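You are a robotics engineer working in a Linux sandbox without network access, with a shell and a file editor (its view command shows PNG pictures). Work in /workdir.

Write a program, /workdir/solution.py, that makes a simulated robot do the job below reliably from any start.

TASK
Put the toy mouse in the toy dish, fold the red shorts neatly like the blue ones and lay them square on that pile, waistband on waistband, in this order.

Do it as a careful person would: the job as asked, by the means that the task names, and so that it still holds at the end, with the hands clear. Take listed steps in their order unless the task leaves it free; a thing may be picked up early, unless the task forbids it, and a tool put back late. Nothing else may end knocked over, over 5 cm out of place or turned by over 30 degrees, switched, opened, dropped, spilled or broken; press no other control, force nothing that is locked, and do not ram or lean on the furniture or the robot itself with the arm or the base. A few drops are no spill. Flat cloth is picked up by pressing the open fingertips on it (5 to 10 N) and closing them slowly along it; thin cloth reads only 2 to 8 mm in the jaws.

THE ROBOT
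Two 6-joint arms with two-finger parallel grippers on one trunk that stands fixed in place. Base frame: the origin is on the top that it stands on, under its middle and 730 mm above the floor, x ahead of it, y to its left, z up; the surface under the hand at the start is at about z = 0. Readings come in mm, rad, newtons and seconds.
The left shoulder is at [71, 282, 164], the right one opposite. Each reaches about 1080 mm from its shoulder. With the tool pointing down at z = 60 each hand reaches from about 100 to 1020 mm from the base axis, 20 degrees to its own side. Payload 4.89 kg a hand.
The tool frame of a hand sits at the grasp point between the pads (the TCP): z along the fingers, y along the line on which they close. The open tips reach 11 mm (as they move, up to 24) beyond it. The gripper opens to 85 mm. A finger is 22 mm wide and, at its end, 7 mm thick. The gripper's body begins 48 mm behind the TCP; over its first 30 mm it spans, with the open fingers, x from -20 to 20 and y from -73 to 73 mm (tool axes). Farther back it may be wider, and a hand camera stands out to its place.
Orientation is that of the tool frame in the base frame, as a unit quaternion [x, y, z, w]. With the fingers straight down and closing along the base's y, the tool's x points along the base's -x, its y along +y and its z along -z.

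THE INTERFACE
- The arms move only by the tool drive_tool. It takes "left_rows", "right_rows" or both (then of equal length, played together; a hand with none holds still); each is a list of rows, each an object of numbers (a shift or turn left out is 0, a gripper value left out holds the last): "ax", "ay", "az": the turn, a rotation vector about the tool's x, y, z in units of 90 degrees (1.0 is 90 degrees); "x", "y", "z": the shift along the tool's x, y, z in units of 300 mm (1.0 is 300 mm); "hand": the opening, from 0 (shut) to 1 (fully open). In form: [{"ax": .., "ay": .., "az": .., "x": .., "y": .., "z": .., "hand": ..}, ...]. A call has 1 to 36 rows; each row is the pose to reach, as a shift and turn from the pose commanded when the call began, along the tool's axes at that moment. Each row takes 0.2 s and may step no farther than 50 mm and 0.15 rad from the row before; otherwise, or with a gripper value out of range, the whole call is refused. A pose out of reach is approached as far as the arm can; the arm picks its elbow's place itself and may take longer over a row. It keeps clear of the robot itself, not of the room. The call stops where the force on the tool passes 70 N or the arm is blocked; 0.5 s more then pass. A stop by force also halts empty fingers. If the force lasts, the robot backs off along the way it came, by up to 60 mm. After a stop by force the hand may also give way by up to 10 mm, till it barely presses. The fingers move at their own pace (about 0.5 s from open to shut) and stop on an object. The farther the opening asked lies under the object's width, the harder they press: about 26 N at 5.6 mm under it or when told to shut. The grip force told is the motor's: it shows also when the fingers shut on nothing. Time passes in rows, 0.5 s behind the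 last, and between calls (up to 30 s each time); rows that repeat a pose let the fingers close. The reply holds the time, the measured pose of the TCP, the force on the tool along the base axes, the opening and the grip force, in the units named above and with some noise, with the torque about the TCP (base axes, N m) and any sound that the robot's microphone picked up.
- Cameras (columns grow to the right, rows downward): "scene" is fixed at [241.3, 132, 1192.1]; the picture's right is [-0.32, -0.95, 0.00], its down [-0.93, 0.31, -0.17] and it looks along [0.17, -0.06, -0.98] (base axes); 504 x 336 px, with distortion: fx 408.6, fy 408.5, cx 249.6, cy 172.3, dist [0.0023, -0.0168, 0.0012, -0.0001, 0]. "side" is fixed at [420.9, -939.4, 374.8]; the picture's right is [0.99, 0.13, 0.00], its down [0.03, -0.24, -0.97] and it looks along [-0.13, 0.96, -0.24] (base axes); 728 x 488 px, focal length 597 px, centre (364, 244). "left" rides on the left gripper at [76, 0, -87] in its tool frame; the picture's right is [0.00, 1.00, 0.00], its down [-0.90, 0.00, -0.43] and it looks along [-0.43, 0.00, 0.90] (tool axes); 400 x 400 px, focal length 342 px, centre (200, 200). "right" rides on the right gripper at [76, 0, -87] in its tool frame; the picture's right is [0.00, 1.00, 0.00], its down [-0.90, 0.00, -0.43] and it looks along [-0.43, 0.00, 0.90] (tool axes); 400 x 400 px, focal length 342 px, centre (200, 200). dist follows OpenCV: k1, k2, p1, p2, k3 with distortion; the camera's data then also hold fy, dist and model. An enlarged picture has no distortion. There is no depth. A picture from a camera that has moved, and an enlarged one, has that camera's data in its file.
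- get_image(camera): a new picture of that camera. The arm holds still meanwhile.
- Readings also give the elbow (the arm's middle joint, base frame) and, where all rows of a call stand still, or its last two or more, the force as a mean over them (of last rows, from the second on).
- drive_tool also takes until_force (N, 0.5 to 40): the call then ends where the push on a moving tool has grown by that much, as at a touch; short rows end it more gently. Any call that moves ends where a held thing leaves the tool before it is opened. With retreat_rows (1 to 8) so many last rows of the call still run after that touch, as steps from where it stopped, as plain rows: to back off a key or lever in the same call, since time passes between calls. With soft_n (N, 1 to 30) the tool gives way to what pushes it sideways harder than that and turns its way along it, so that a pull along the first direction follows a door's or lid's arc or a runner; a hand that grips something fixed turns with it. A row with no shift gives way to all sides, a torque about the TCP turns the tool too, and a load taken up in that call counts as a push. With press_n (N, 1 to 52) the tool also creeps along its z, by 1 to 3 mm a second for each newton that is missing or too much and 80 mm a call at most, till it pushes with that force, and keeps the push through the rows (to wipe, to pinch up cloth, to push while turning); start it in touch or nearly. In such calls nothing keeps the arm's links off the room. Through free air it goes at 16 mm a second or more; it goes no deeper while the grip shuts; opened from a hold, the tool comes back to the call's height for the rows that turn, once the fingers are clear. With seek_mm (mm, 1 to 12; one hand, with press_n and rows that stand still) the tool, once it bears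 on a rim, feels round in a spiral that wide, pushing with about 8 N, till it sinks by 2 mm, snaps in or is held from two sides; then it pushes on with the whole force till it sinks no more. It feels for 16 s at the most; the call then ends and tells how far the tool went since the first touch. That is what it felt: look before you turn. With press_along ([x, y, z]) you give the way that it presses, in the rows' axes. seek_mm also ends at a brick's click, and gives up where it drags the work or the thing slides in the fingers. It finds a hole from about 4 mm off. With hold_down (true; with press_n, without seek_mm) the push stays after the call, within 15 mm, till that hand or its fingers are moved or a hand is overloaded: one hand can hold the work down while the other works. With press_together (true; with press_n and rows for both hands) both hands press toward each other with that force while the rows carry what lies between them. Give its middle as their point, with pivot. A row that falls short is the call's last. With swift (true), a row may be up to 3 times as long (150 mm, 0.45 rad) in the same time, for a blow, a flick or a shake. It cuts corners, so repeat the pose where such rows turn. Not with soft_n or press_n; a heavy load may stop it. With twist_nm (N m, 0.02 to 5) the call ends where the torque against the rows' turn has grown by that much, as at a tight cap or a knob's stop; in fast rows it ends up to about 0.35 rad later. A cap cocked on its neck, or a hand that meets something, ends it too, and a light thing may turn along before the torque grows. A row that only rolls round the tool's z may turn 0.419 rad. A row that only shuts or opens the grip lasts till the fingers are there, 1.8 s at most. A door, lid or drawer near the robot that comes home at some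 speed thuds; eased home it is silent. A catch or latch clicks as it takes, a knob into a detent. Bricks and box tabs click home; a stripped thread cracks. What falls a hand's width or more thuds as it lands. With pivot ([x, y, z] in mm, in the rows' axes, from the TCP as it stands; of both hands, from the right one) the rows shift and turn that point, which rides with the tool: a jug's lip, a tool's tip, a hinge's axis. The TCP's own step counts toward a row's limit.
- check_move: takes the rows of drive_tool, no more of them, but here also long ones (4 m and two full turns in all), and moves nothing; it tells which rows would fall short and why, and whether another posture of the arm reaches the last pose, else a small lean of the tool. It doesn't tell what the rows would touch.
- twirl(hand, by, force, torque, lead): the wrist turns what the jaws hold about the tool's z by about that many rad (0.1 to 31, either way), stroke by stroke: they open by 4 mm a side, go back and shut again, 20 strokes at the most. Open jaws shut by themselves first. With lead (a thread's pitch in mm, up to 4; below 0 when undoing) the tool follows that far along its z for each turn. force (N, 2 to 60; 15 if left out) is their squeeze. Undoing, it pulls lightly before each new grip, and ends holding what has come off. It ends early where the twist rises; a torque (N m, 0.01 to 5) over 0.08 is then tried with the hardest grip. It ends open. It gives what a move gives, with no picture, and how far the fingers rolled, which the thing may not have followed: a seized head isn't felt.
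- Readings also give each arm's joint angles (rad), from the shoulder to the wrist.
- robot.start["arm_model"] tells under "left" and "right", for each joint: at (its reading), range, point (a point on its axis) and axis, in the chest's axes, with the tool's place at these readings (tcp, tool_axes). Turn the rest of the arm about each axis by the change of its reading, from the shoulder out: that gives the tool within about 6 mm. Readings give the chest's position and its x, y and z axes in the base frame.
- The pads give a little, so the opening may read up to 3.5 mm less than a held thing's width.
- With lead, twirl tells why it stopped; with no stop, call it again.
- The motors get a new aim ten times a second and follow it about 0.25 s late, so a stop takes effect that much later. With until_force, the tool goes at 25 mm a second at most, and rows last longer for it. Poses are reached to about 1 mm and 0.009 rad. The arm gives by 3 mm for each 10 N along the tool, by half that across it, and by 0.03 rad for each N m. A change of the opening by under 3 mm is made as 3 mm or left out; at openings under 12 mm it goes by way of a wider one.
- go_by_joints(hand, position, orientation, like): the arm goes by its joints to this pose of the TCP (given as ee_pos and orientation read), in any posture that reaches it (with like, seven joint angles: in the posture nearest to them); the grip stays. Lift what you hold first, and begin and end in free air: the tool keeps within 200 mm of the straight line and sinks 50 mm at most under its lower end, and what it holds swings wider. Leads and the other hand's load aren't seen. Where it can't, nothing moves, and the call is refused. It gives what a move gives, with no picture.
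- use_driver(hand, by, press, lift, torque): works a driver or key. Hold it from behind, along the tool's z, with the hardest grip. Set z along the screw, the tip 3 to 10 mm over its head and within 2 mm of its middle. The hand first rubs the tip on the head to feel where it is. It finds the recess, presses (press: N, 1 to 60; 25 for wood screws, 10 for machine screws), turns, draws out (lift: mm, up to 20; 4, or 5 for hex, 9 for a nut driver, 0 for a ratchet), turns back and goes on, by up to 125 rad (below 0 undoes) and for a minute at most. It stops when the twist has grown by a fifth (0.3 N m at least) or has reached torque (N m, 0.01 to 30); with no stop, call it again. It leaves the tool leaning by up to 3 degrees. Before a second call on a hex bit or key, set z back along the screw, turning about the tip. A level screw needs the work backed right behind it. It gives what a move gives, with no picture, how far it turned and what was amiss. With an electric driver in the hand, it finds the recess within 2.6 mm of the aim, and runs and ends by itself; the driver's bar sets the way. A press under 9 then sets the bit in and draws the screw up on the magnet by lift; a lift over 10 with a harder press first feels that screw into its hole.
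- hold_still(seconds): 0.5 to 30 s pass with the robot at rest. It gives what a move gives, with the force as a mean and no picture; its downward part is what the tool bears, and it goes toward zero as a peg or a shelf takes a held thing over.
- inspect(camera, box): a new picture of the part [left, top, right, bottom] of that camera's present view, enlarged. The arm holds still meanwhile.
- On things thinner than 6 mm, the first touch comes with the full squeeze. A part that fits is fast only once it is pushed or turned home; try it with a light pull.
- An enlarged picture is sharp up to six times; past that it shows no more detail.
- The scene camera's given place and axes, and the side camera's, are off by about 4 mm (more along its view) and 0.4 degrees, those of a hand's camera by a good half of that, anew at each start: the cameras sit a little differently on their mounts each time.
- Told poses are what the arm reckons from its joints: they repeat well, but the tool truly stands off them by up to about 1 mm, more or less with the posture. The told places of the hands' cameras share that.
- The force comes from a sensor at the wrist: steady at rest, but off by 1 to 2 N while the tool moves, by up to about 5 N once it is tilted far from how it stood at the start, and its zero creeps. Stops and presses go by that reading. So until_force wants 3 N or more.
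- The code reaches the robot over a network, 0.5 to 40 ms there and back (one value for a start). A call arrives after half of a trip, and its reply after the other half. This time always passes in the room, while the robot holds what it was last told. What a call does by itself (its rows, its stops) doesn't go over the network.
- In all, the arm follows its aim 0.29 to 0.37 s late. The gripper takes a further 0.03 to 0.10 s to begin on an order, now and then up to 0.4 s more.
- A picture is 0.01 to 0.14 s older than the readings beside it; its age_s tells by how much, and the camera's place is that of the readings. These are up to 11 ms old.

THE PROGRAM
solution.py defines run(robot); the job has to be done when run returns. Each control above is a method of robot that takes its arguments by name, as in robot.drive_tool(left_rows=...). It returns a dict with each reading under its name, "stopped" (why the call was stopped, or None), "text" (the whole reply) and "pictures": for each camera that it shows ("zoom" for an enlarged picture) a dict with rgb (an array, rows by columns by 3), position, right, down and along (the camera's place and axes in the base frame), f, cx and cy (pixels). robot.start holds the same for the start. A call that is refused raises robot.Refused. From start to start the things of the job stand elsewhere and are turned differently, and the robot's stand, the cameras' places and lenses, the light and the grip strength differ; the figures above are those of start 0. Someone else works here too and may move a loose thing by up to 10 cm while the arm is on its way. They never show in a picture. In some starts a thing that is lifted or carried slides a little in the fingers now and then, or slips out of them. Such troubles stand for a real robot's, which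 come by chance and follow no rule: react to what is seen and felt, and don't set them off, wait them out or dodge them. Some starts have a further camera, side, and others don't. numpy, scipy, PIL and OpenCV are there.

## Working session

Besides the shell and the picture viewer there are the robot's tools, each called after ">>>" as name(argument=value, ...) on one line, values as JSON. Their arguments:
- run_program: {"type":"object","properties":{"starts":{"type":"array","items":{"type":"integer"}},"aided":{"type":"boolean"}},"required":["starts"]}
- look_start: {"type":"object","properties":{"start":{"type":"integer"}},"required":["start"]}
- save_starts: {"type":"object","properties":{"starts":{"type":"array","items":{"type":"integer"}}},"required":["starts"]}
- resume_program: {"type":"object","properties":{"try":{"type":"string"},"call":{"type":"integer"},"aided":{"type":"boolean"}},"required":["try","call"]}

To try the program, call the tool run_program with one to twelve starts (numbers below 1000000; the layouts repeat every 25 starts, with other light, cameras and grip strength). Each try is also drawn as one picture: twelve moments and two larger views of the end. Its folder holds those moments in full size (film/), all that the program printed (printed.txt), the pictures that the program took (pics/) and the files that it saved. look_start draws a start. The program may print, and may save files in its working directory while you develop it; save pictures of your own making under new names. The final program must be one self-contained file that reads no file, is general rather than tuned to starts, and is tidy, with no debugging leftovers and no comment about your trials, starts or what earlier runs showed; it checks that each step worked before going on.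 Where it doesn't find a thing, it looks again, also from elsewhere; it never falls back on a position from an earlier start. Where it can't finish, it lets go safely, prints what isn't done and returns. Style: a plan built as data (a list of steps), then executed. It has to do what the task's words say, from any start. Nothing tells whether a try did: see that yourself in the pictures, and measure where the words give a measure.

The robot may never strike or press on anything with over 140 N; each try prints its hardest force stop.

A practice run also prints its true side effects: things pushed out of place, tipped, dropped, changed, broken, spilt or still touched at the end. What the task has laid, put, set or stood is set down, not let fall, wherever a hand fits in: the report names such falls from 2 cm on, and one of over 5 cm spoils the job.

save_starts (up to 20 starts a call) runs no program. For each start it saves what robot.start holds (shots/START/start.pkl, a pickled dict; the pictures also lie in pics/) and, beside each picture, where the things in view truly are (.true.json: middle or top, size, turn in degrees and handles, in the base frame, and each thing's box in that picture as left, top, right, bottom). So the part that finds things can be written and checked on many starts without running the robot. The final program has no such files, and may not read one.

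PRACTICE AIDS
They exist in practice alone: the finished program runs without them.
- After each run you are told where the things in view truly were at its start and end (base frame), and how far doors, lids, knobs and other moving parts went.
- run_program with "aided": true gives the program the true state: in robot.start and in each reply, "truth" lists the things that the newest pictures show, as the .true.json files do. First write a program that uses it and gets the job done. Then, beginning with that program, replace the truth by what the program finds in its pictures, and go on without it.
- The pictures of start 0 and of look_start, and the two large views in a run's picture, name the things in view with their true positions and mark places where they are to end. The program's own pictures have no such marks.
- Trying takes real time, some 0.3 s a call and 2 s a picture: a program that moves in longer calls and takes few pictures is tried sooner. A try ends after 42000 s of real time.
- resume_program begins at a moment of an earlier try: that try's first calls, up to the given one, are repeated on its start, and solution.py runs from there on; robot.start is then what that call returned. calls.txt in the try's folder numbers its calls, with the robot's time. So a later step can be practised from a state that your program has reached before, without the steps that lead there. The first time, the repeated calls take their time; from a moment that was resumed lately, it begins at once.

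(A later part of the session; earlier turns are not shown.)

View /workdir/v/a.png

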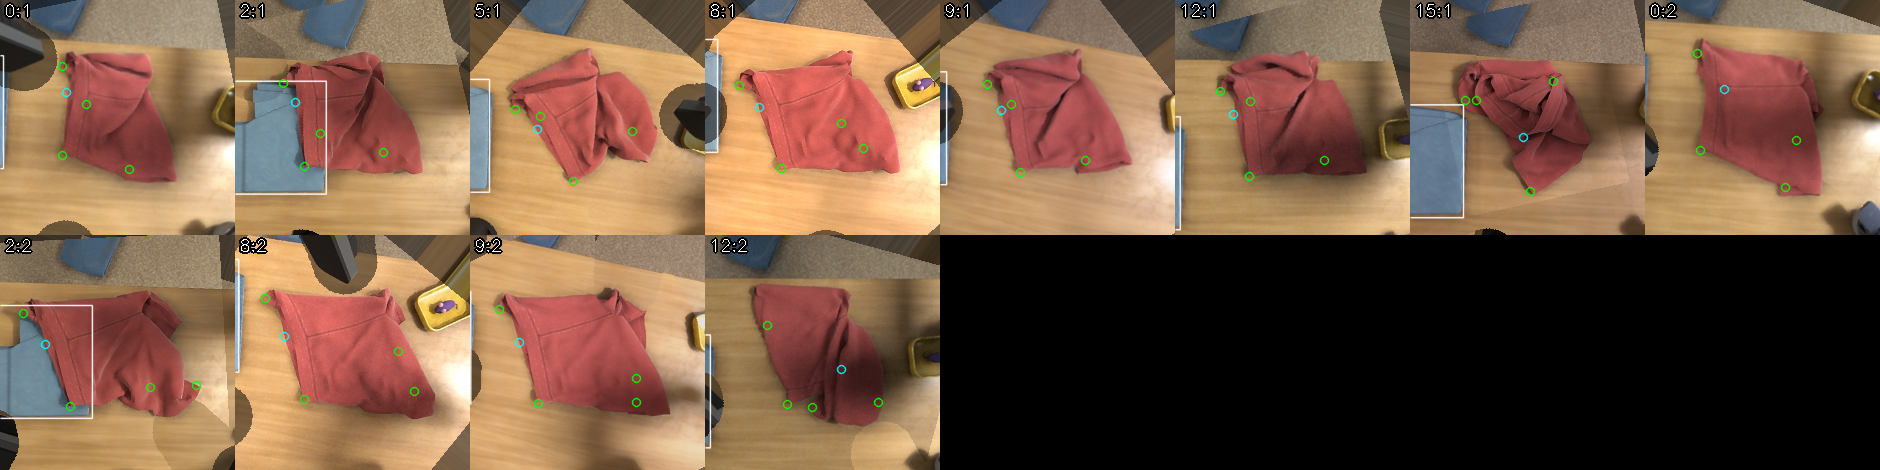

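```bash
cd /workdir && wc -l src/*.py dev/*.py dev/*.sh && cat src/a_motion.py
```

```text
  354 src/a_motion.py
  163 src/b_eyes.py
  142 src/c_finding.py
  177 src/d_handling.py
  287 src/e_job.py
   14 dev/all.py
   29 dev/cal.py
    7 dev/ed.py
   23 dev/fake.py
   27 dev/geo.py
   29 dev/kin.py
   19 dev/lay.py
   30 dev/lay2.py
  142 dev/lib.py
   13 dev/mont.py
  275 dev/motion.py
    9 dev/rect.py
   15 dev/show.py
   27 dev/views.py
   64 dev/xl.py
   52 dev/xl2.py
    2 dev/rh.sh
   11 dev/rs.sh
    8 dev/x.sh
 1919 total
"""Put the toy mouse in its dish, then fold the red shorts onto the pile of blue ones.

The shorts are spread by their waistband, lifted by their centre line so that they hang leg on
leg, drawn across the pile until the legs lie on it, and the waist is then turned over onto them.
"""
import itertools
from typing import Callable, NamedTuple

import cv2
import numpy as np
from scipy.ndimage import gaussian_filter1d, minimum_filter1d
from scipy.optimize import minimize
from scipy.spatial import cKDTree
from scipy.spatial.transform import Rotation


class Trouble(Exception):
    """A step did not work out."""


# ---------------------------------------------------------------------------- geometry
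# A hand's pose is [x, y, z, yaw, lean_x, lean_y] in mm and degrees: the place of the shut
# fingertips, the line on which the fingers close, and how they lean out of the vertical.

HANDS = ("left", "right")
OTHER = {"left": "right", "right": "left"}
BASE = {"left": np.array([60.0, 420.0]), "right": np.array([60.0, -420.0])}
UP = np.array([0.0, 0.0, 1.0])
TIP = 24.0      # the shut fingertips beyond the tool's point
FREE = np.nan   # a lean that is left to the planner


def heading(degrees):
    a = np.radians(degrees)
    return np.stack([np.cos(a), np.sin(a)], -1)


def bearing(v):
    v = np.asarray(v, float)
    return np.degrees(np.arctan2(v[..., 1], v[..., 0]))


def wrap(degrees):
    return (degrees + 180.0) % 360.0 - 180.0


def length(v):
    return np.linalg.norm(v, axis=-1)


def unit(v):
    v = np.asarray(v, float)
    return v / np.maximum(length(v), 1e-9)[..., None]


def dot(a, b):
    return (a * b).sum(-1)


class Frame:
    """Flat axes on the table: 'across' points along yaw, 'along' a quarter turn to its left."""

    def __init__(self, origin, yaw):
        self.origin, self.yaw = np.array(origin, float), float(yaw)
        self.axes = heading(np.array([yaw, yaw + 90.0]))

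    def world(self, points):
        return self.origin + np.asarray(points, float) @ self.axes

    def local(self, points):
        return (np.asarray(points, float) - self.origin) @ self.axes.T


def pose(xy, z, yaw, lean=(FREE, FREE)):
    return np.array([xy[0], xy[1], z, yaw, lean[0], lean[1]], float)


def raised(p, by):
    return p + np.array([0, 0, by, 0, 0, 0.0])


def loosened(p):
    return pose(p, p[2], p[3])


def tool_axes(poses):
    """Rotation matrices of an array of poses."""
    poses = np.atleast_2d(poses)
    c, s = heading(poses[:, 3]).T
    o = np.zeros(len(poses))
    upright = np.stack([np.stack([-s, c, o], 1), np.stack([c, s, o], 1), np.stack([o, o, o - 1], 1)], 2)
    lean = np.radians(np.stack([poses[:, 5], -poses[:, 4], o], 1))
    return Rotation.from_rotvec(lean).as_matrix() @ upright


def pose_of(tcp, axes):
    lean = unit(axes[:2, 2]) * np.degrees(np.arccos(np.clip(-axes[2, 2], -1, 1)))
    upright = Rotation.from_rotvec(np.radians([-lean[1], lean[0], 0.0]))
    tip = tcp + TIP * axes[:, 2]
    return pose(tip, tip[2], bearing(upright.apply(axes[:, 1])), lean)


def tip_shortfall(opening):
    """How far the open fingertips stand back from the shut ones."""
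    return np.interp(opening, [0, 20, 40, 60, 75, 85], [0, 0.4, 2, 5.3, 9.3, 13])


# ---------------------------------------------------------------------------- reach and clearance

LINK_RADII = np.array([62, 60, 50, 58, 42, 42, 42, 42, 40, 12, 18, 18], float)
CAMERA_POST = np.array([[[[0.0, 0.0, 0.0], [0.0, 0.0, 1100.0]]]])
MAX_MISS = 14.0   # mm by which a wished clearance may be missed
MAX_ROLL = 166.0  # range of the last joint


def posture(hand, poses):
    """The arm's links as segments, its stretch, the wrist's distance from the base, and the last joint."""
    poses = np.atleast_2d(poses)
    axes = tool_axes(poses)
    x, y, z = axes[:, :, 0], axes[:, :, 1], axes[:, :, 2]
    tcp = poses[:, :3] - TIP * z
    side = 1.0 if hand == "left" else -1.0
    foot = np.broadcast_to(np.r_[BASE[hand], 0.0], tcp.shape)
    shoulder = foot + 164 * UP
    wrist3 = tcp - 242 * z
    radius = length((wrist3 - foot)[:, :2])
    swing = bearing(wrist3 - foot) + side * np.degrees(np.arcsin(134 / np.maximum(radius, 140)))
    ahead = np.c_[heading(swing), np.zeros(len(tcp))]
    inward = side * np.cross(ahead, UP)
    last_link = side * unit(np.cross(inward, z))
    wrist2 = wrist3 - 100 * last_link
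    wrist1 = wrist2 - 127 * inward
    out, high = dot(wrist1 - shoulder, ahead), (wrist1 - shoulder)[:, 2]
    stretch = np.hypot(out, high)
    span = np.clip(stretch, 60, 816)
    pitch = np.arctan2(out, high) - np.arccos((425**2 + span**2 - 392**2) / (850 * span))
    elbow = shoulder + 425 * (np.sin(pitch)[:, None] * ahead + np.cos(pitch)[:, None] * UP)
    links = [(foot, shoulder + 20 * UP), (shoulder, shoulder + 150 * inward),
             (shoulder + 138 * inward, elbow + 138 * inward), (elbow + 150 * inward, elbow - 5 * inward),
             (elbow + 7 * inward, wrist1), (wrist1 - 15 * inward, wrist2), (wrist2 - 15 * last_link, wrist3),
             (wrist3 - 15 * z, wrist3 + 120 * z), (wrist3 + 120 * z, tcp - 60 * z), (tcp - 60 * z, tcp + 15 * z),
             (tcp - 87 * z, tcp - 87 * z + 76 * x), (tcp - 50 * z - 55 * y, tcp - 50 * z + 55 * y)]
    roll = np.degrees(np.arctan2(dot(y, last_link), -dot(x, last_link)))
    return np.moveaxis(np.array(links), 2, 0), stretch, radius, roll


def segment_gaps(first, second):
    """Distances between all pairs out of two sets of segments, for each sample."""
    a, u = first[:, :, None, 0], (first[:, :, 1] - first[:, :, 0])[:, :, None]
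    c, v = second[:, None, :, 0], (second[:, :, 1] - second[:, :, 0])[:, None]
    w = a - c
    uu, uv, vv, uw, vw = dot(u, u), dot(u, v), dot(v, v), dot(u, w), dot(v, w)
    s = np.clip((uv * vw - vv * uw) / (uu * vv - uv * uv + 1e-6), 0, 1)
    t = np.clip((uv * s + vw) / vv, 0, 1)
    s = np.clip((uv * t - uw) / uu, 0, 1)
    return length(w + s[..., None] * u - t[..., None] * v)


def misses(poses):
    """By how many mm each wish for reach and clearance is missed; poses is (samples, hand, 6)."""
    missed, arms = [], []
    for i, hand in enumerate(HANDS):
        links, stretch, radius, _ = posture(hand, poses[:, i])
        own = segment_gaps(links[:, 5:], links[:, :3]) - LINK_RADII[5:, None] - LINK_RADII[:3]
        post = segment_gaps(links[:, 2:], CAMERA_POST)[:, :, 0] - LINK_RADII[2:]
        lowest = (links[..., 2].min(2) - LINK_RADII)[:, [5, 7, 8, 10, 11]].min(1)
        missed += [stretch - 795, 215 - radius, 50 - own.min((1, 2)), 50 - post.min(1),
                   np.minimum(poses[:, i, 2], 70) + 10 - lowest, 4 * (length(poses[:, i, 4:]) - 65)]
        arms.append(links[:, 2:])
    between = segment_gaps(*arms) - LINK_RADII[2:, None] - LINK_RADII[2:]
    missed += [68 - between[:, :7, :7].min((1, 2)), 40 - between.min((1, 2))]
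    return np.maximum(np.stack(missed, 1), 0)


def subdivide(keys, shift, turn):
    """Key poses (keys, hand, 6) with poses put between them, and where the keys went."""
    change = np.nan_to_num(np.diff(keys, axis=0))
    need = np.maximum(length(change[..., :3]) / shift, length(change[..., 3:]) / turn).max(1)
    marks = np.r_[0, np.cumsum(np.maximum(np.ceil(need - 1e-6), 1))].astype(int)
    parts = [np.linspace(a, b, n, endpoint=False) for a, b, n in zip(keys, keys[1:], np.diff(marks))]
    dense = np.concatenate(parts + [keys[-1:]])
    dense[marks] = keys
    return dense, marks


class Path:
    """Key poses of both hands, with the free leans made as small and smooth as reach and clearance allow.

    slants maps the (key, hand) of each pinch to the lean wanted there along the line on which the fingers close."""

    def __init__(self, keys, slants=None):
        poses, self.marks = subdivide(np.array(keys, float), 80.0, 30.0)
        count = len(poses)
        free = np.isnan(poses[:, :, 4:])
        for i, k in itertools.product((0, 1), (4, 5)):
            known = np.flatnonzero(~free[:, i, k - 4])
            poses[:, i, k] = np.interp(np.arange(count), known, poses[known, i, k]) if len(known) else 0.0
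        closing, slant = np.zeros((count, 2, 2)), np.zeros((count, 2))
        for (key, hand), value in (slants or {}).items():
            at = self.marks[key], HANDS.index(hand)
            closing[at], slant[at] = heading(poses[at][3]), value
        upright = 0.02 + 0.6 * length(closing)[..., None]
        nudges = np.zeros((5, 1, 2, 6))
        for j in range(4):
            nudges[j + 1, 0, j // 2, 4 + j % 2] = 0.2

        def cost(values):
            lean = poses[:, :, 4:]
            lean[free] = values
            missed = (misses((poses + nudges).reshape(-1, 2, 6)) ** 2).sum(1).reshape(5, count)
            change, askew = np.diff(lean, axis=0), dot(lean, closing) - slant
            slope = ((missed[1:] - missed[0]) / 0.2).T.reshape(count, 2, 2)
            slope += 2 * upright * lean + 8 * askew[..., None] * closing
            slope[1:] += 0.5 * change
            slope[:-1] -= 0.5 * change
            total = missed[0].sum() + (upright * lean**2).sum() + 0.25 * (change**2).sum() + 4 * (askew**2).sum()
            return total, slope[free]

        values = poses[:, :, 4:][free]
        if len(values):
            values = minimize(cost, values, jac=True, method="L-BFGS-B", options={"maxfun": 70, "ftol": 1e-3}).x
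        self.cost = cost(values)[0]
        self.poses, self.keys = poses, poses[self.marks]
        self.miss = misses(poses)[min(1, count - 1):].max()
        for i, hand in enumerate(HANDS):
            roll = np.unwrap(posture(hand, poses[:, i])[3], period=360)
            self.miss = max(self.miss, 3 * (np.abs(roll).max() - MAX_ROLL))
        self.cost += 10 * self.miss**2


# ---------------------------------------------------------------------------- the arms

class Arms:
    """Drives the hands through poses and keeps the latest readings."""

    TRAVEL_HEIGHT = 190.0

    def __init__(self, robot):
        self.robot = robot
        self.readings = dict(robot.start)
        self.aim = {hand: self.measured(hand) for hand in HANDS}

    def note(self, reply):
        self.readings.update(reply)
        return reply

    def measured(self, hand):
        axes = Rotation.from_quat(self.readings[hand + "_orientation"]).as_matrix()
        return pose_of(np.array(self.readings[hand + "_ee_pos"], float), axes)

    def force(self, hand):
        return np.array(self.readings[hand + "_ft_force"], float)

    def opening(self, hand):
        return self.readings[hand + "_opening"]

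    def astray(self, hand):
        now, aim = self.measured(hand), self.aim[hand]
        return length(now[:3] - aim[:3]) > 16 or np.abs(tool_axes(now) - tool_axes(aim)).max() > 0.12

    def resync(self, hand):
        now = self.measured(hand)
        now[3] = self.aim[hand][3] + wrap(now[3] - self.aim[hand][3])
        self.aim[hand] = now

    def play(self, rows, openings=None, **options):
        """Run through rows of poses (hand: poses), with openings (hand: mm, one or one a row)."""
        count = len(next(iter(rows.values())))
        feeling = "press_n" in options or "until_force" in options
        for first in range(0, count, 36):
            call = {}
            for hand, poses in rows.items():
                part = np.asarray(poses)[first:first + 36]
                axes = tool_axes(self.aim[hand])[0]
                turned = axes.T @ tool_axes(part)
                shifts = (part[:, :3] - self.aim[hand][:3]) @ axes + TIP * (UP - turned[:, :, 2])
                turns = Rotation.from_matrix(turned).as_rotvec()
                call[hand + "_rows"] = [dict(zip(("x", "y", "z", "ax", "ay", "az"), map(float, values)))
                                        for values in np.c_[shifts / 300, turns / (np.pi / 2)]]
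                if hand in (openings or {}):
                    for row, width in zip(call[hand + "_rows"], np.broadcast_to(openings[hand], count)[first:]):
                        row["hand"] = float(np.clip(width / 85, 0, 1))
            reply = self.note(self.robot.drive_tool(**call, **options))
            for hand, poses in rows.items():
                self.aim[hand] = np.array(poses[min(first + 36, count) - 1])
            short = reply["stopped"] or any(self.astray(hand) for hand in rows)
            if feeling or short:
                for hand in rows:
                    self.resync(hand)
            if short and not feeling:
                raise Trouble("a move ended short (%s)" % (reply["stopped"] or "out of reach"))
            if reply["stopped"]:
                break
        return reply

    def follow(self, poses, openings=None, step=42.0, **options):
        """Run through poses (samples, hand, 6), the first being the present one, at so many mm a row."""
        poses = np.array(poses)
        poses[0] = [self.aim[hand] for hand in HANDS]
        swift = step > 45
        dense = subdivide(poses, step, 18.0 if swift else 7.0)[0][1:]
        rows = {hand: dense[:, i] for i, hand in enumerate(HANDS)
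                if np.abs(dense[:, i] - self.aim[hand]).max() > 0.01 or hand in (openings or {})}
        if swift:
            options["swift"] = True
        return self.play(rows, openings, **options) if rows else None

    def path(self, ways):
        """The path from here through each hand's way (a list of poses); a hand without one stays."""
        count = max(len(way) for way in ways.values())
        return Path(np.stack([[self.aim[h]] + list(ways.get(h, [self.aim[h]] * count)) for h in HANDS], 1))

    def move(self, ways, openings=None, step=42.0, **options):
        path = self.path(ways)
        if path.miss > MAX_MISS:
            raise Trouble("no clear way for the arms")
        return self.follow(path.poses, openings, step, **options)

    def grip(self, openings):
        return self.play({hand: [self.aim[hand]] for hand in openings}, openings)

    def sweep(self, hand, goal, bend=0.0):
        """A way to the goal that goes up, round the arm's base and down, and keeps the last joint in range."""
        here, goal = self.aim[hand], np.array(goal)
        ends = np.array([here[:2], goal[:2]]) - BASE[hand]
        swing = wrap(np.diff(bearing(ends))[0])
        turn = swing + posture(hand, here)[3][0] - posture(hand, np.nan_to_num(goal))[3][0]
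        goal[3] = here[3] + turn + wrap(goal[3] - here[3] - turn)
        heights = np.maximum([here[2], goal[2]], self.TRAVEL_HEIGHT)
        way = []
        for s in np.linspace(0, 1, 7):
            radius = np.interp(s, [0, 1], length(ends)) + bend * np.sin(np.pi * s)
            way.append(pose(BASE[hand] + radius * heading(bearing(ends[0]) + s * swing),
                            np.interp(s, [0, 1], heights), here[3] + s * (goal[3] - here[3])))
        return [raised(here, min(40.0, heights[0] - here[2]))] + way + [goal]

    def travel(self, goals, openings=None, step=85.0):
        """Take the hands to their goals through free air, together if they can, else one after the other."""
        for bend in (0.0, -120.0, 120.0):
            path = self.path({hand: self.sweep(hand, goal, bend) for hand, goal in goals.items()})
            if path.miss <= MAX_MISS:
                return self.follow(path.poses, openings, step)
        for first in goals if len(goals) == 2 else ():
            path = self.path({first: self.sweep(first, goals[first])})
            if path.miss <= MAX_MISS:
                self.follow(path.poses, None, step)
                return self.travel({OTHER[first]: goals[OTHER[first]]}, openings, step)
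        raise Trouble("no clear way for the arms")

    @staticmethod
    def rest(hand):
        """A pose out to the hand's own side, clear of the work."""
        side = 1.0 if hand == "left" else -1.0
        return pose(BASE[hand] + 430 * heading(side * 30.0), 360.0, 90 + side * 45.0, (0.0, 0.0))
```

```bash
cd /workdir && cat src/b_eyes.py src/c_finding.py
```

```text
# ---------------------------------------------------------------------------- looking

CAMERA_AT = np.array([76.0, 0.0, -87.0])  # a hand's camera in its tool frame
CAMERA_AXES = np.array([[0.0, 1.0, 0.0], [-0.903, 0.0, -0.43], [-0.43, 0.0, 0.903]])  # right, down, along


def project(picture, points):
    """Pixel positions of points in a picture, and their depths."""
    d = np.asarray(points, float) - picture["position"]
    depth = np.maximum(d @ np.asarray(picture["along"]), 1.0)
    x, y = d @ np.asarray(picture["right"]) / depth, d @ np.asarray(picture["down"]) / depth
    if picture.get("dist") is not None:
        k1, k2, p1, p2, k3 = picture["dist"]
        r = np.minimum(x * x + y * y, 1.5)
        bulge = 1 + k1 * r + k2 * r**2 + k3 * r**3
        x, y = x * bulge + 2 * p1 * x * y + p2 * (r + 2 * x * x), y * bulge + p1 * (r + 2 * y * y) + 2 * p2 * x * y
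    fy = picture.get("fy") or picture["f"]
    return np.stack([picture["cx"] + picture["f"] * x, picture["cy"] + fy * y], -1) - 0.5, depth


def viewpoints(hand, target, height):
    """Poses from which the hand's camera looks at the target, and how far each is from straight above it."""
    outward = unit(target - BASE[hand])
    poses, offsets = [], []
    for shift, drop, turn in itertools.product((0, -90, 90, -180, -300, -420), (0, 70), range(0, 360, 20)):
        eye = np.r_[target + shift * outward, height - drop]
        along = unit(np.r_[target, 0.0] - eye)
        right = unit(np.cross(np.r_[heading(turn), 0.0], along))
        axes = np.stack([right, np.cross(along, right), along], 1) @ CAMERA_AXES
        poses.append(pose_of(eye - axes @ CAMERA_AT, axes))
        offsets.append(abs(shift) + drop)
    return np.array(poses), np.array(offsets)


class Eyes:
    """Takes pictures, and marks in each what the arms hide."""

    def __init__(self, arms):
        self.arms = arms

    def picture(self, camera):
        picture = dict(self.arms.note(self.arms.robot.get_image(camera=camera))["pictures"][camera])
        return dict(picture, camera=camera, hidden=self.hidden(picture, camera))

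    def enlarged(self, picture, target, half):
        """A sharper picture of the table round the target, from where the given one was just taken."""
        corners = [(*(target + half * np.array(d)), 0.0) for d in ((1, 0), (0, 1), (-1, 0), (0, -1))]
        pixels = project(picture, corners)[0]
        centre, size = pixels.mean(0), length(pixels - pixels.mean(0)).max()
        box = np.clip([centre - size, centre + size], 0, picture["hidden"].shape[::-1]).astype(int).ravel().tolist()
        zoom = dict(self.arms.note(self.arms.robot.inspect(camera=picture["camera"], box=box))["pictures"]["zoom"])
        return dict(zoom, camera=picture["camera"], hidden=self.hidden(zoom, picture["camera"]))

    def hidden(self, picture, camera):
        mask = np.zeros(picture["rgb"].shape[:2], np.uint8)
        for hand in HANDS:
            now = self.arms.measured(hand)
            parts = list(zip(posture(hand, now)[0][0], LINK_RADII + 8))
            if hand == camera:
                _, y, z = tool_axes(now)[0].T
                gap = self.arms.opening(hand) / 2
                parts = parts[:5] + [(now[:3] + np.array([s * (gap + 6) * y - 14 * z, s * (gap + 12) * y - 64 * z]), 16)
                                     for s in (-1, 1)]
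            for (a, b), radius in parts:
                pixels, depths = project(picture, np.linspace(a, b, int(length(b - a) / radius * 3) + 2))
                for (u, v), depth in zip(pixels, depths):
                    if depth > 40 and max(abs(u), abs(v)) < 5000:
                        cv2.circle(mask, (int(u), int(v)), int(picture["f"] * radius / depth), 1, -1)
        return mask

    def look(self, target, height, hands=HANDS, opening=85.0):
        """A picture of the target from above, by whichever hand gets the better view; the other one rests."""
        arms, choices = self.arms, []
        for hand in hands:
            poses, offsets = viewpoints(hand, np.asarray(target, float), height)
            both = np.stack([poses if h == hand else np.tile(arms.rest(h), (len(poses), 1)) for h in HANDS], 1)
            roll = posture(hand, poses)[3]
            cost = (offsets + 0.25 * np.abs(roll - posture(hand, arms.aim[hand])[3])
                    + 0.1 * length(poses[:, :3] - arms.aim[hand][:3])
                    + 50 * misses(both).max(1) + 50 * np.maximum(np.abs(roll) - 150, 0))
            choices += [(cost[k], hand, poses[k]) for k in np.argsort(cost)[:3]]
        for _, hand, goal in sorted(choices, key=lambda choice: choice[0]):
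            try:
                arms.travel({hand: goal, OTHER[hand]: arms.rest(OTHER[hand])}, {hand: opening})
            except Trouble:
                continue
            arms.grip({hand: opening})
            return self.picture(hand)
        raise Trouble("no view of the table at %s" % np.round(target))


class TopView:
    """Pictures laid flat on the table, in the axes of a frame: columns go across, rows along.

    Later pictures fill in what earlier ones do not show; height is a number or a function of the place."""

    def __init__(self, pictures, frame, half, height, grain=1.5):
        self.frame, self.grain = frame, grain
        ticks = np.arange(-half, half, grain)
        self.low = ticks[0]
        self.ground = frame.world(np.stack(np.meshgrid(ticks, ticks), -1))
        shape = self.ground.shape[:2]
        points = np.dstack([self.ground, height(self.ground) if callable(height) else np.full(shape, height)])
        self.rgb, self.seen = np.zeros(shape + (3,), np.float32), np.zeros(shape, bool)
        for picture in pictures:
            pixels = project(picture, points)[0].astype(np.float32)
            shown = cv2.remap(1 - picture["hidden"], pixels, None, cv2.INTER_NEAREST) > 0
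            colours = cv2.remap(picture["rgb"], pixels, None, cv2.INTER_LINEAR, borderMode=cv2.BORDER_REPLICATE)
            self.rgb[~self.seen] = colours[~self.seen] / 255
            self.seen |= shown
        hue, self.saturation, self.value = cv2.split(cv2.cvtColor(cv2.GaussianBlur(self.rgb, (0, 0), 0.7), cv2.COLOR_RGB2HSV))
        self.hue = (hue + 45) % 360 - 45

    def world(self, pixels):
        return self.frame.world(self.low + np.asarray(pixels, float) * self.grain)

    def pixels(self, points):
        return (self.frame.local(points) - self.low) / self.grain

    def filled(self, polygon):
        mask = np.zeros(self.seen.shape, np.uint8)
        return cv2.fillPoly(mask, [np.round(self.pixels(polygon) * 8).astype(np.int32)], 1, shift=3) > 0

    def coloured(self, hues, saturation):
        return self.seen & (self.hue > hues[0]) & (self.hue < hues[1]) & (self.saturation > saturation) & (self.value > 0.06)

    def red(self):
        return self.coloured((-22, 15), 0.27)

    def blue(self):
        return self.coloured((165, 240), 0.1)

    def purple(self):
        return self.coloured((246, 305), 0.2)

    def warmth(self):
        """How far blue falls short of green: more on the wood than on the floor."""
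        _, green, blue = cv2.split(cv2.GaussianBlur(self.rgb, (0, 0), 1.0))
        return (green - blue) / (green + 0.02)

    def yellow(self):
        red, green, blue = cv2.split(np.log(cv2.GaussianBlur(self.rgb, (0, 0), 0.8) + 0.02))
        yellowness, wood = 2 * green - red - blue, self.coloured((20, 40), 0.35)
        return self.coloured((32, 70), 0.25) & (yellowness > 0.2 + (np.median(yellowness[wood]) if wood.any() else 0.1))

    def patches(self, mask, least, bridge=3.0):
        """The outlines (world points) of the mask's patches of at least so many mm2, the largest first."""
        size = 2 * int(bridge / self.grain / 2) + 1
        mask = cv2.morphologyEx(mask.astype(np.uint8), cv2.MORPH_CLOSE, np.ones((size, size), np.uint8))
        mask = cv2.morphologyEx(mask, cv2.MORPH_OPEN, np.ones((2, 2), np.uint8), anchor=(0, 0))
        contours = cv2.findContours(mask, cv2.RETR_EXTERNAL, cv2.CHAIN_APPROX_NONE)[0]
        contours = sorted(contours, key=cv2.contourArea, reverse=True)
        return [self.world(c[::-1, 0]) for c in contours if cv2.contourArea(c) * self.grain**2 >= least]

    def cut_off(self, outline):
        """The points at which the outline only ends because nothing more is seen."""
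        unseen = cv2.dilate(np.pad(~self.seen, 1, constant_values=True).astype(np.uint8), np.ones((7, 7), np.uint8))[1:-1, 1:-1]
        return outline[self.sample(unseen, outline[None])[0] > 0]

    def sample(self, layer, points):
        return cv2.remap(layer, self.pixels(points).astype(np.float32), None, cv2.INTER_LINEAR)


# ---------------------------------------------------------------------------- finding things
# Outlines are arrays of table points that run anticlockwise.

# The folded shorts, across from the centre fold and along from the cross fold to the waistband.
FOLDED = np.array([(6, 9), (274, 0), (288, 25), (309, 170), (290, 201), (212, 202), (199, 271), (5, 273)], float)
PILE_HEIGHT = 32.0
DISH_HEIGHT = 30.0
MOUSE_HEIGHT = 26.0
BAND_WIDTH = 35.0


def area(outline):
    return cv2.contourArea(np.float32(outline))


def middle(outline):
    m = cv2.moments(np.float32(outline))
    return np.array([m["m10"], m["m01"]]) / m["m00"]


def hull(points):
    return cv2.convexHull(np.float32(points))[:, 0].astype(float)


def depth_in(outline, points):
    """How far the points lie inside the outline's hull; outside it is below zero."""
    corners = hull(outline)
    inward = heading(bearing(np.roll(corners, -1, 0) - corners) + 90)
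    return (np.asarray(points, float) @ inward.T - dot(corners, inward)).min(-1)


def evenly(outline, step):
    closed = np.vstack([outline, outline[:1]])
    run = np.r_[0, np.cumsum(length(np.diff(closed, axis=0)))]
    return np.stack([np.interp(np.arange(0, run[-1], step), run, c) for c in closed.T], 1)


def smooth(outline, blur=3.0):
    """The outline without its pixel steps, with a point each millimetre."""
    return evenly(gaussian_filter1d(evenly(outline, 1.0), blur, axis=0, mode="wrap"), 1.0)


def farthest(outline, yaw):
    return outline[np.argmax(outline @ heading(yaw))]


def box_of(outline):
    """The frame in the middle of the outline's smallest box, with 'across' on its long side, and the box's size."""
    centre, size, yaw = cv2.minAreaRect(np.float32(outline))
    return Frame(centre, yaw if size[0] >= size[1] else yaw + 90), np.array(sorted(size, reverse=True))


def fit(pattern, points, starts):
    """The frame in which the pattern lies best on the points, and their mean distance from it."""
    dense = evenly(pattern, 1.5)
    tree, results = cKDTree(dense), []
    for frame in starts:
        for _ in range(40):
            gaps, nearest = tree.query(frame.local(points))
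            weights = 1 / (1 + (gaps / (4 + np.median(gaps))) ** 2)
            a, b = (np.average(p, 0, weights) for p in (dense[nearest], points))
            spread = (weights[:, None] * (dense[nearest] - a)).T @ (points - b)
            yaw = bearing((spread[0, 0] + spread[1, 1], spread[0, 1] - spread[1, 0]))
            frame = Frame(b - Frame((0, 0), yaw).world(a), yaw)
        results.append((frame, gaps.mean()))
    return min(results, key=lambda result: result[1])


def pile_frame(outline):
    """The frame of the pile with this outline, or None if it has not the shape of folded shorts."""
    box = box_of(outline)[0]
    starts = [Frame(Frame(middle(outline), box.yaw + turn).world(-middle(FOLDED)), box.yaw + turn)
              for turn in range(0, 360, 90)]
    frame, gap = fit(FOLDED, evenly(outline, 5.0), starts)
    return frame if gap < 6.5 else None


def mouse_frame(outline):
    """The frame in the middle of the mouse's body, with 'across' from head to tail."""
    m = cv2.moments(np.float32(outline))
    return Frame(middle(outline), bearing((m["mu20"] - m["mu02"], 2 * m["mu11"])) / 2)


def table_points(view, near):
    """The rim of the bare wood that the view shows round the given place."""
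    warmth = cv2.medianBlur(view.warmth(), 5)
    woodlike = view.coloured((16, 50), 0.15)
    close = woodlike & (length(view.ground - near) < 260)
    if close.sum() * view.grain**2 < 10000:
        return np.empty((0, 2))
    wood = woodlike & (warmth > np.median(warmth[close]) - 0.07)
    wood = cv2.morphologyEx(wood.astype(np.uint8), cv2.MORPH_OPEN, np.ones((3, 3), np.uint8), iterations=int(12 / view.grain))
    patches = [p for p in view.patches(wood, 8000) if length(p - near).min() < 260 or depth_in(p, near) > 0]
    return hull(np.vstack(patches)) if patches else np.empty((0, 2))


def angles_of(outline, reach):
    """The inside angle at each point of a smooth outline, between the points so far before and after it."""
    return (bearing(np.roll(outline, reach, 0) - outline) - bearing(np.roll(outline, -reach, 0) - outline)) % 360


def seam_strength(view, corner, edge, side):
    """How plainly the waistband's seam crosses the side of a corner, parallel to its other edge."""
    shade = np.log(view.value + 0.03)
    across, along = np.meshgrid(np.arange(20.0, 52.0), np.arange(5.0, 18.0))
    strengths = []
    for skew in (-7, 0, 7):
        profile = view.sample(shade, corner + across[..., None] * side + along[..., None] * heading(bearing(edge) + skew))
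        ridge = np.median(gaussian_filter1d(profile, 2.0, axis=1, order=2), axis=0)
        strengths.append(np.abs(ridge[np.abs(across[0] - BAND_WIDTH) < 7]).max())
    return max(strengths)


def waist_corners(view, outline):
    """The outline's waist corners, the plainest first: right angles with the waistband's seam across one side.

    Each is given as the outline from there on, running the way of the waistband."""
    angles, bends, found = angles_of(outline, 24), angles_of(outline, 10), []
    for k in np.flatnonzero((angles == minimum_filter1d(angles, 48, mode="wrap")) & (angles < 125)):
        for way in (1, -1):
            run = (k + way * np.arange(len(outline))) % len(outline)
            rim = outline[run]
            edge, side = unit(rim[30] - rim[6]), unit(rim[-30] - rim[-6])
            square = np.exp(-((abs(wrap(bearing(edge) - bearing(side))) - 90) / 30) ** 2)
            if bends[run[-50:]].max() < 205:
                found.append((square * seam_strength(view, rim[0], edge, side), rim))
    return [rim for strength, rim in sorted(found, key=lambda pair: -pair[0]) if strength > 0.005]


def corner_axes(rim):
    """Unit vectors along the first edge of a rim that starts at a corner, and from that edge into the cloth."""
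    edge, side = unit(rim[30] - rim[6]), unit(rim[-30] - rim[-6])
    return edge, unit(side - dot(side, edge) * edge)


def next_flap(rim):
    """Where the waistband next juts out of a heap, on the rim that starts at a waist corner."""
    edge, inward = corner_axes(rim)
    distance = length(rim[:220] - rim[0])
    return farthest(rim[:220][(distance > 70) & (distance < 125)], bearing(-inward - 0.15 * edge))
```

```bash
cd /workdir && cat src/d_handling.py
```

```text
# ---------------------------------------------------------------------------- handling cloth

class Grip(NamedTuple):
    """Where a hand pinches cloth. At an edge it slants and drifts inward, so that a finger gets under it."""
    spot: np.ndarray
    height: float
    yaw: float
    opening: float = 42.0
    slant: float = 0.0
    drift: float = 0.0


def edge_grip(point, height, inward, bite=36.0):
    return Grip(point + heading(inward) * (bite - 14) / 2, height, inward, bite + 14, 12.0, 0.3)


def touching(p, opening):
    """The pose in which the fingertips, so far open, stand round p's place and just touch its height."""
    x, y, z = tool_axes(p)[0].T
    return raised(p, 11 * abs(x[2]) + (opening / 2 + 7) * abs(y[2])) + np.r_[z * tip_shortfall(opening), 0, 0, 0]


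def carry_path(grips, ways):
    """The best path down to the grips and on through the ways; the jaws may face either way.

    Its keys 0 to 2 take the first grip and 3 to 5 the second. Grips that lie apart are taken together in 3 to 5."""
    (first, near), (_, far) = list(grips.items())[0], list(grips.items())[-1]
    apart = np.r_[unit(near.spot - far.spot), 0, 0, 0, 0]
    crowded, paths = len(grips) == 2 and length(near.spot - far.spot) < 140, []
    for flips in itertools.product((0.0, 180.0), repeat=len(grips)):
        keys, slants = {hand: np.tile(Arms.rest(hand), (6 + len(ways[first]), 1)) for hand in HANDS}, {}
        for (hand, grip), flip in zip(grips.items(), flips):
            down = pose(grip.spot, grip.height, grip.yaw)
            take = [raised(down, 110), down, raised(down, 25)]
            if crowded and hand == first:
                take += [take[2] + 70 * apart] * 3
            else:
                take = [take[0] - 170 * crowded * apart] * 3 + take
            keys[hand] = np.array(take + list(ways[hand])) + [0, 0, 0, flip, 0, 0]
            slants[1 if crowded and hand == first else 4, hand] = -grip.slant if flip else grip.slant
        path = Path(np.stack([keys[hand] for hand in HANDS], 1), slants)
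        path.turns = [(0, [first]), (3, [OTHER[first]])] if crowded else [(3, list(grips))]
        paths.append(path)
    return min(paths, key=lambda path: path.cost)


class Pincher:
    """Pinches cloth up, carries it and lets it go."""

    PRESS = 7.0
    LEAST_HELD = 1.3

    def __init__(self, arms):
        self.arms = arms

    def holds(self, hand):
        return self.LEAST_HELD < self.arms.opening(hand) < 24

    def take(self, grips, path, look):
        """Go to the grips and pinch them; look(hand) is called just before that hand closes."""
        if path.miss > MAX_MISS:
            raise Trouble("the arms cannot make that move with the shorts")
        self.arms.travel(dict(zip(HANDS, path.keys[path.turns[0][0]])), {hand: grip.opening for hand, grip in grips.items()})
        held = []
        for key, hands in path.turns:
            if held:
                self.carry(path, key - 1, key, held)
            self.pinch({hand: grips[hand] for hand in hands}, self.counted(path.keys[key + 1:key + 2])[0], look)
            held += hands

    def counted(self, poses):
        """The poses with their yaws shifted by whole turns to begin where the hands are."""
        poses = np.array(poses)
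        poses[:, :, 3] += 360 * np.round(([self.arms.aim[hand][3] for hand in HANDS] - poses[0, :, 3]) / 360)
        return poses

    def pinch(self, grips, poses, look):
        """From above the grips: press the open fingertips on the cloth, close them along it and lift."""
        arms, posed = self.arms, dict(zip(HANDS, poses))

        def at(hand, opening):
            grip = grips[hand]
            return touching(posed[hand], opening) + np.r_[heading(grip.yaw) * grip.drift * (grip.opening - opening), 0, 0, 0, 0]

        wide = {hand: grip.opening for hand, grip in grips.items()}
        unloaded = {hand: arms.force(hand)[2] for hand in grips}
        arms.move({hand: [raised(at(hand, wide[hand]), z) if hand in grips else posed[hand] for z in (40, 4)]
                   for hand in HANDS}, wide, step=36)
        for hand in grips:
            look(hand)
        for _ in range(4):
            arms.play({hand: [arms.aim[hand]] * 2 for hand in grips}, wide, press_n=self.PRESS)
            if all(arms.force(hand)[2] - unloaded[hand] > 3 for hand in grips):
                break
        else:
            raise Trouble("the fingertips met nothing to pinch")
        count = int(np.ceil((max(wide.values()) - 17) / 7))
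        closing = {hand: np.linspace(wide[hand], 17, count + 1)[1:] for hand in grips}
        arms.play({hand: [arms.aim[hand] + at(hand, o) - at(hand, wide[hand]) for o in closing[hand]] for hand in grips},
                  closing, press_n=self.PRESS)
        arms.play({hand: [raised(arms.aim[hand], z) for z in (2.5, 5, 9, 25)] for hand in grips}, dict.fromkeys(grips, 0.0))
        self.check(grips)

    def check(self, hands):
        for hand in hands:
            if not self.holds(hand):
                raise Trouble("the %s hand has no hold of the shorts" % hand)

    def carry(self, path, first, last, held, step=42.0):
        """Follow the path from one of its keys to another."""
        self.arms.follow(self.counted(path.poses[path.marks[first]:path.marks[last] + 1]), step=step)
        self.check(held)

    def tauten(self, most, force):
        """Draw the hands apart until the cloth between them pulls; gives their distance."""
        arms = self.arms
        line = arms.aim["left"][:2] - arms.aim["right"][:2]
        apart = np.r_[unit(line) * max(most - length(line), 2.0) / 2, 0, 0, 0, 0]
        arms.move({"left": [loosened(arms.aim["left"] + apart)], "right": [loosened(arms.aim["right"] - apart)]},
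                  step=5.0, until_force=force)
        self.check(HANDS)
        return length(arms.aim["left"][:2] - arms.aim["right"][:2])

    def hang_and_lay(self, path, frame, lay):
        """With both hands holding: lift the cloth, draw it taut, lay it down and let go."""
        self.carry(path, 5, 8, HANDS)
        span = self.tauten(lay.taut + 90, 4.0)
        self.arms.move(laying(self.arms.aim, frame, lay, span - 6))
        self.release(HANDS)

    def release(self, hands, away=(0.0, 0.0)):
        """Open the jaws and draw them up out of the cloth."""
        arms = self.arms
        arms.grip(dict.fromkeys(hands, 32.0))
        arms.play({hand: [arms.aim[hand] + s * np.r_[away, 70, 0, 0, 0] for s in (0.2, 0.55, 1)] for hand in hands})


class Lay(NamedTuple):
    """How cloth that hangs between the hands is drawn down onto the table along a frame's 'across'."""
    taut: float    # their distance once the cloth is taut, about
    share: float   # how much of that distance lies to the left of the frame's origin
    course: list   # across, and the heights of the left and the right hand


def lifting(grips, frame, lay):
    """Ways that lift cloth from two grips until it hangs, turned part of the way to the frame."""
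    left, right = grips["left"].spot, grips["right"].spot
    centre, yaw, span = (left + right) / 2, bearing(left - right), length(left - right)
    shift, turn = frame.world((lay.course[0][0], 0.0)) - centre, wrap(frame.yaw + 90 - yaw)
    ways = {hand: [] for hand in HANDS}
    for up, on in ((0.2, 0.0), (0.85, 0.1), (1.0, 0.25)):
        for hand, side in zip(HANDS, (0.5, -0.5)):
            spot = centre + on * shift + side * max(span - 10, 180) * heading(yaw + on * turn)
            askew = wrap(2 * (yaw + (0 if grips[hand].slant else 90) - grips[hand].yaw)) / 2
            ways[hand].append(pose(spot, up * lay.course[0][2], grips[hand].yaw + askew + on * turn))
    return ways


def laying(hanging, frame, lay, span):
    """Ways from the hands' poses with the cloth hanging between them, through the lay's course."""
    line = hanging["left"][:2] - hanging["right"][:2]
    turn, ways = wrap(frame.yaw + 90 - bearing(line)), {}
    for i, (hand, share) in enumerate(zip(HANDS, (lay.share, lay.share - 1))):
        ways[hand] = [pose(frame.world((stop[0], share * span)), stop[1 + i], hanging[hand][3] + turn) for stop in lay.course]
    centre, goal = (hanging["left"] + hanging["right"]) / 2, (ways["left"][0] + ways["right"][0]) / 2
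    between = [{hand: pose((centre + s * (goal - centre))[:2] + side * span * heading(bearing(line) + s * turn),
                           centre[2] + s * (goal - centre)[2], hanging[hand][3] + s * turn)
                for hand, side in zip(HANDS, (0.5, -0.5))} for s in (0.0, 0.25, 0.5, 0.75)]
    return {hand: [poses[hand] for poses in between] + ways[hand] for hand in HANDS}


def hanging_path(grips, frame, lay):
    up = lifting(grips, frame, lay)
    down = laying({hand: up[hand][-1] for hand in HANDS}, frame, lay, lay.taut)
    return carry_path(grips, {hand: up[hand] + down[hand] for hand in HANDS})
```

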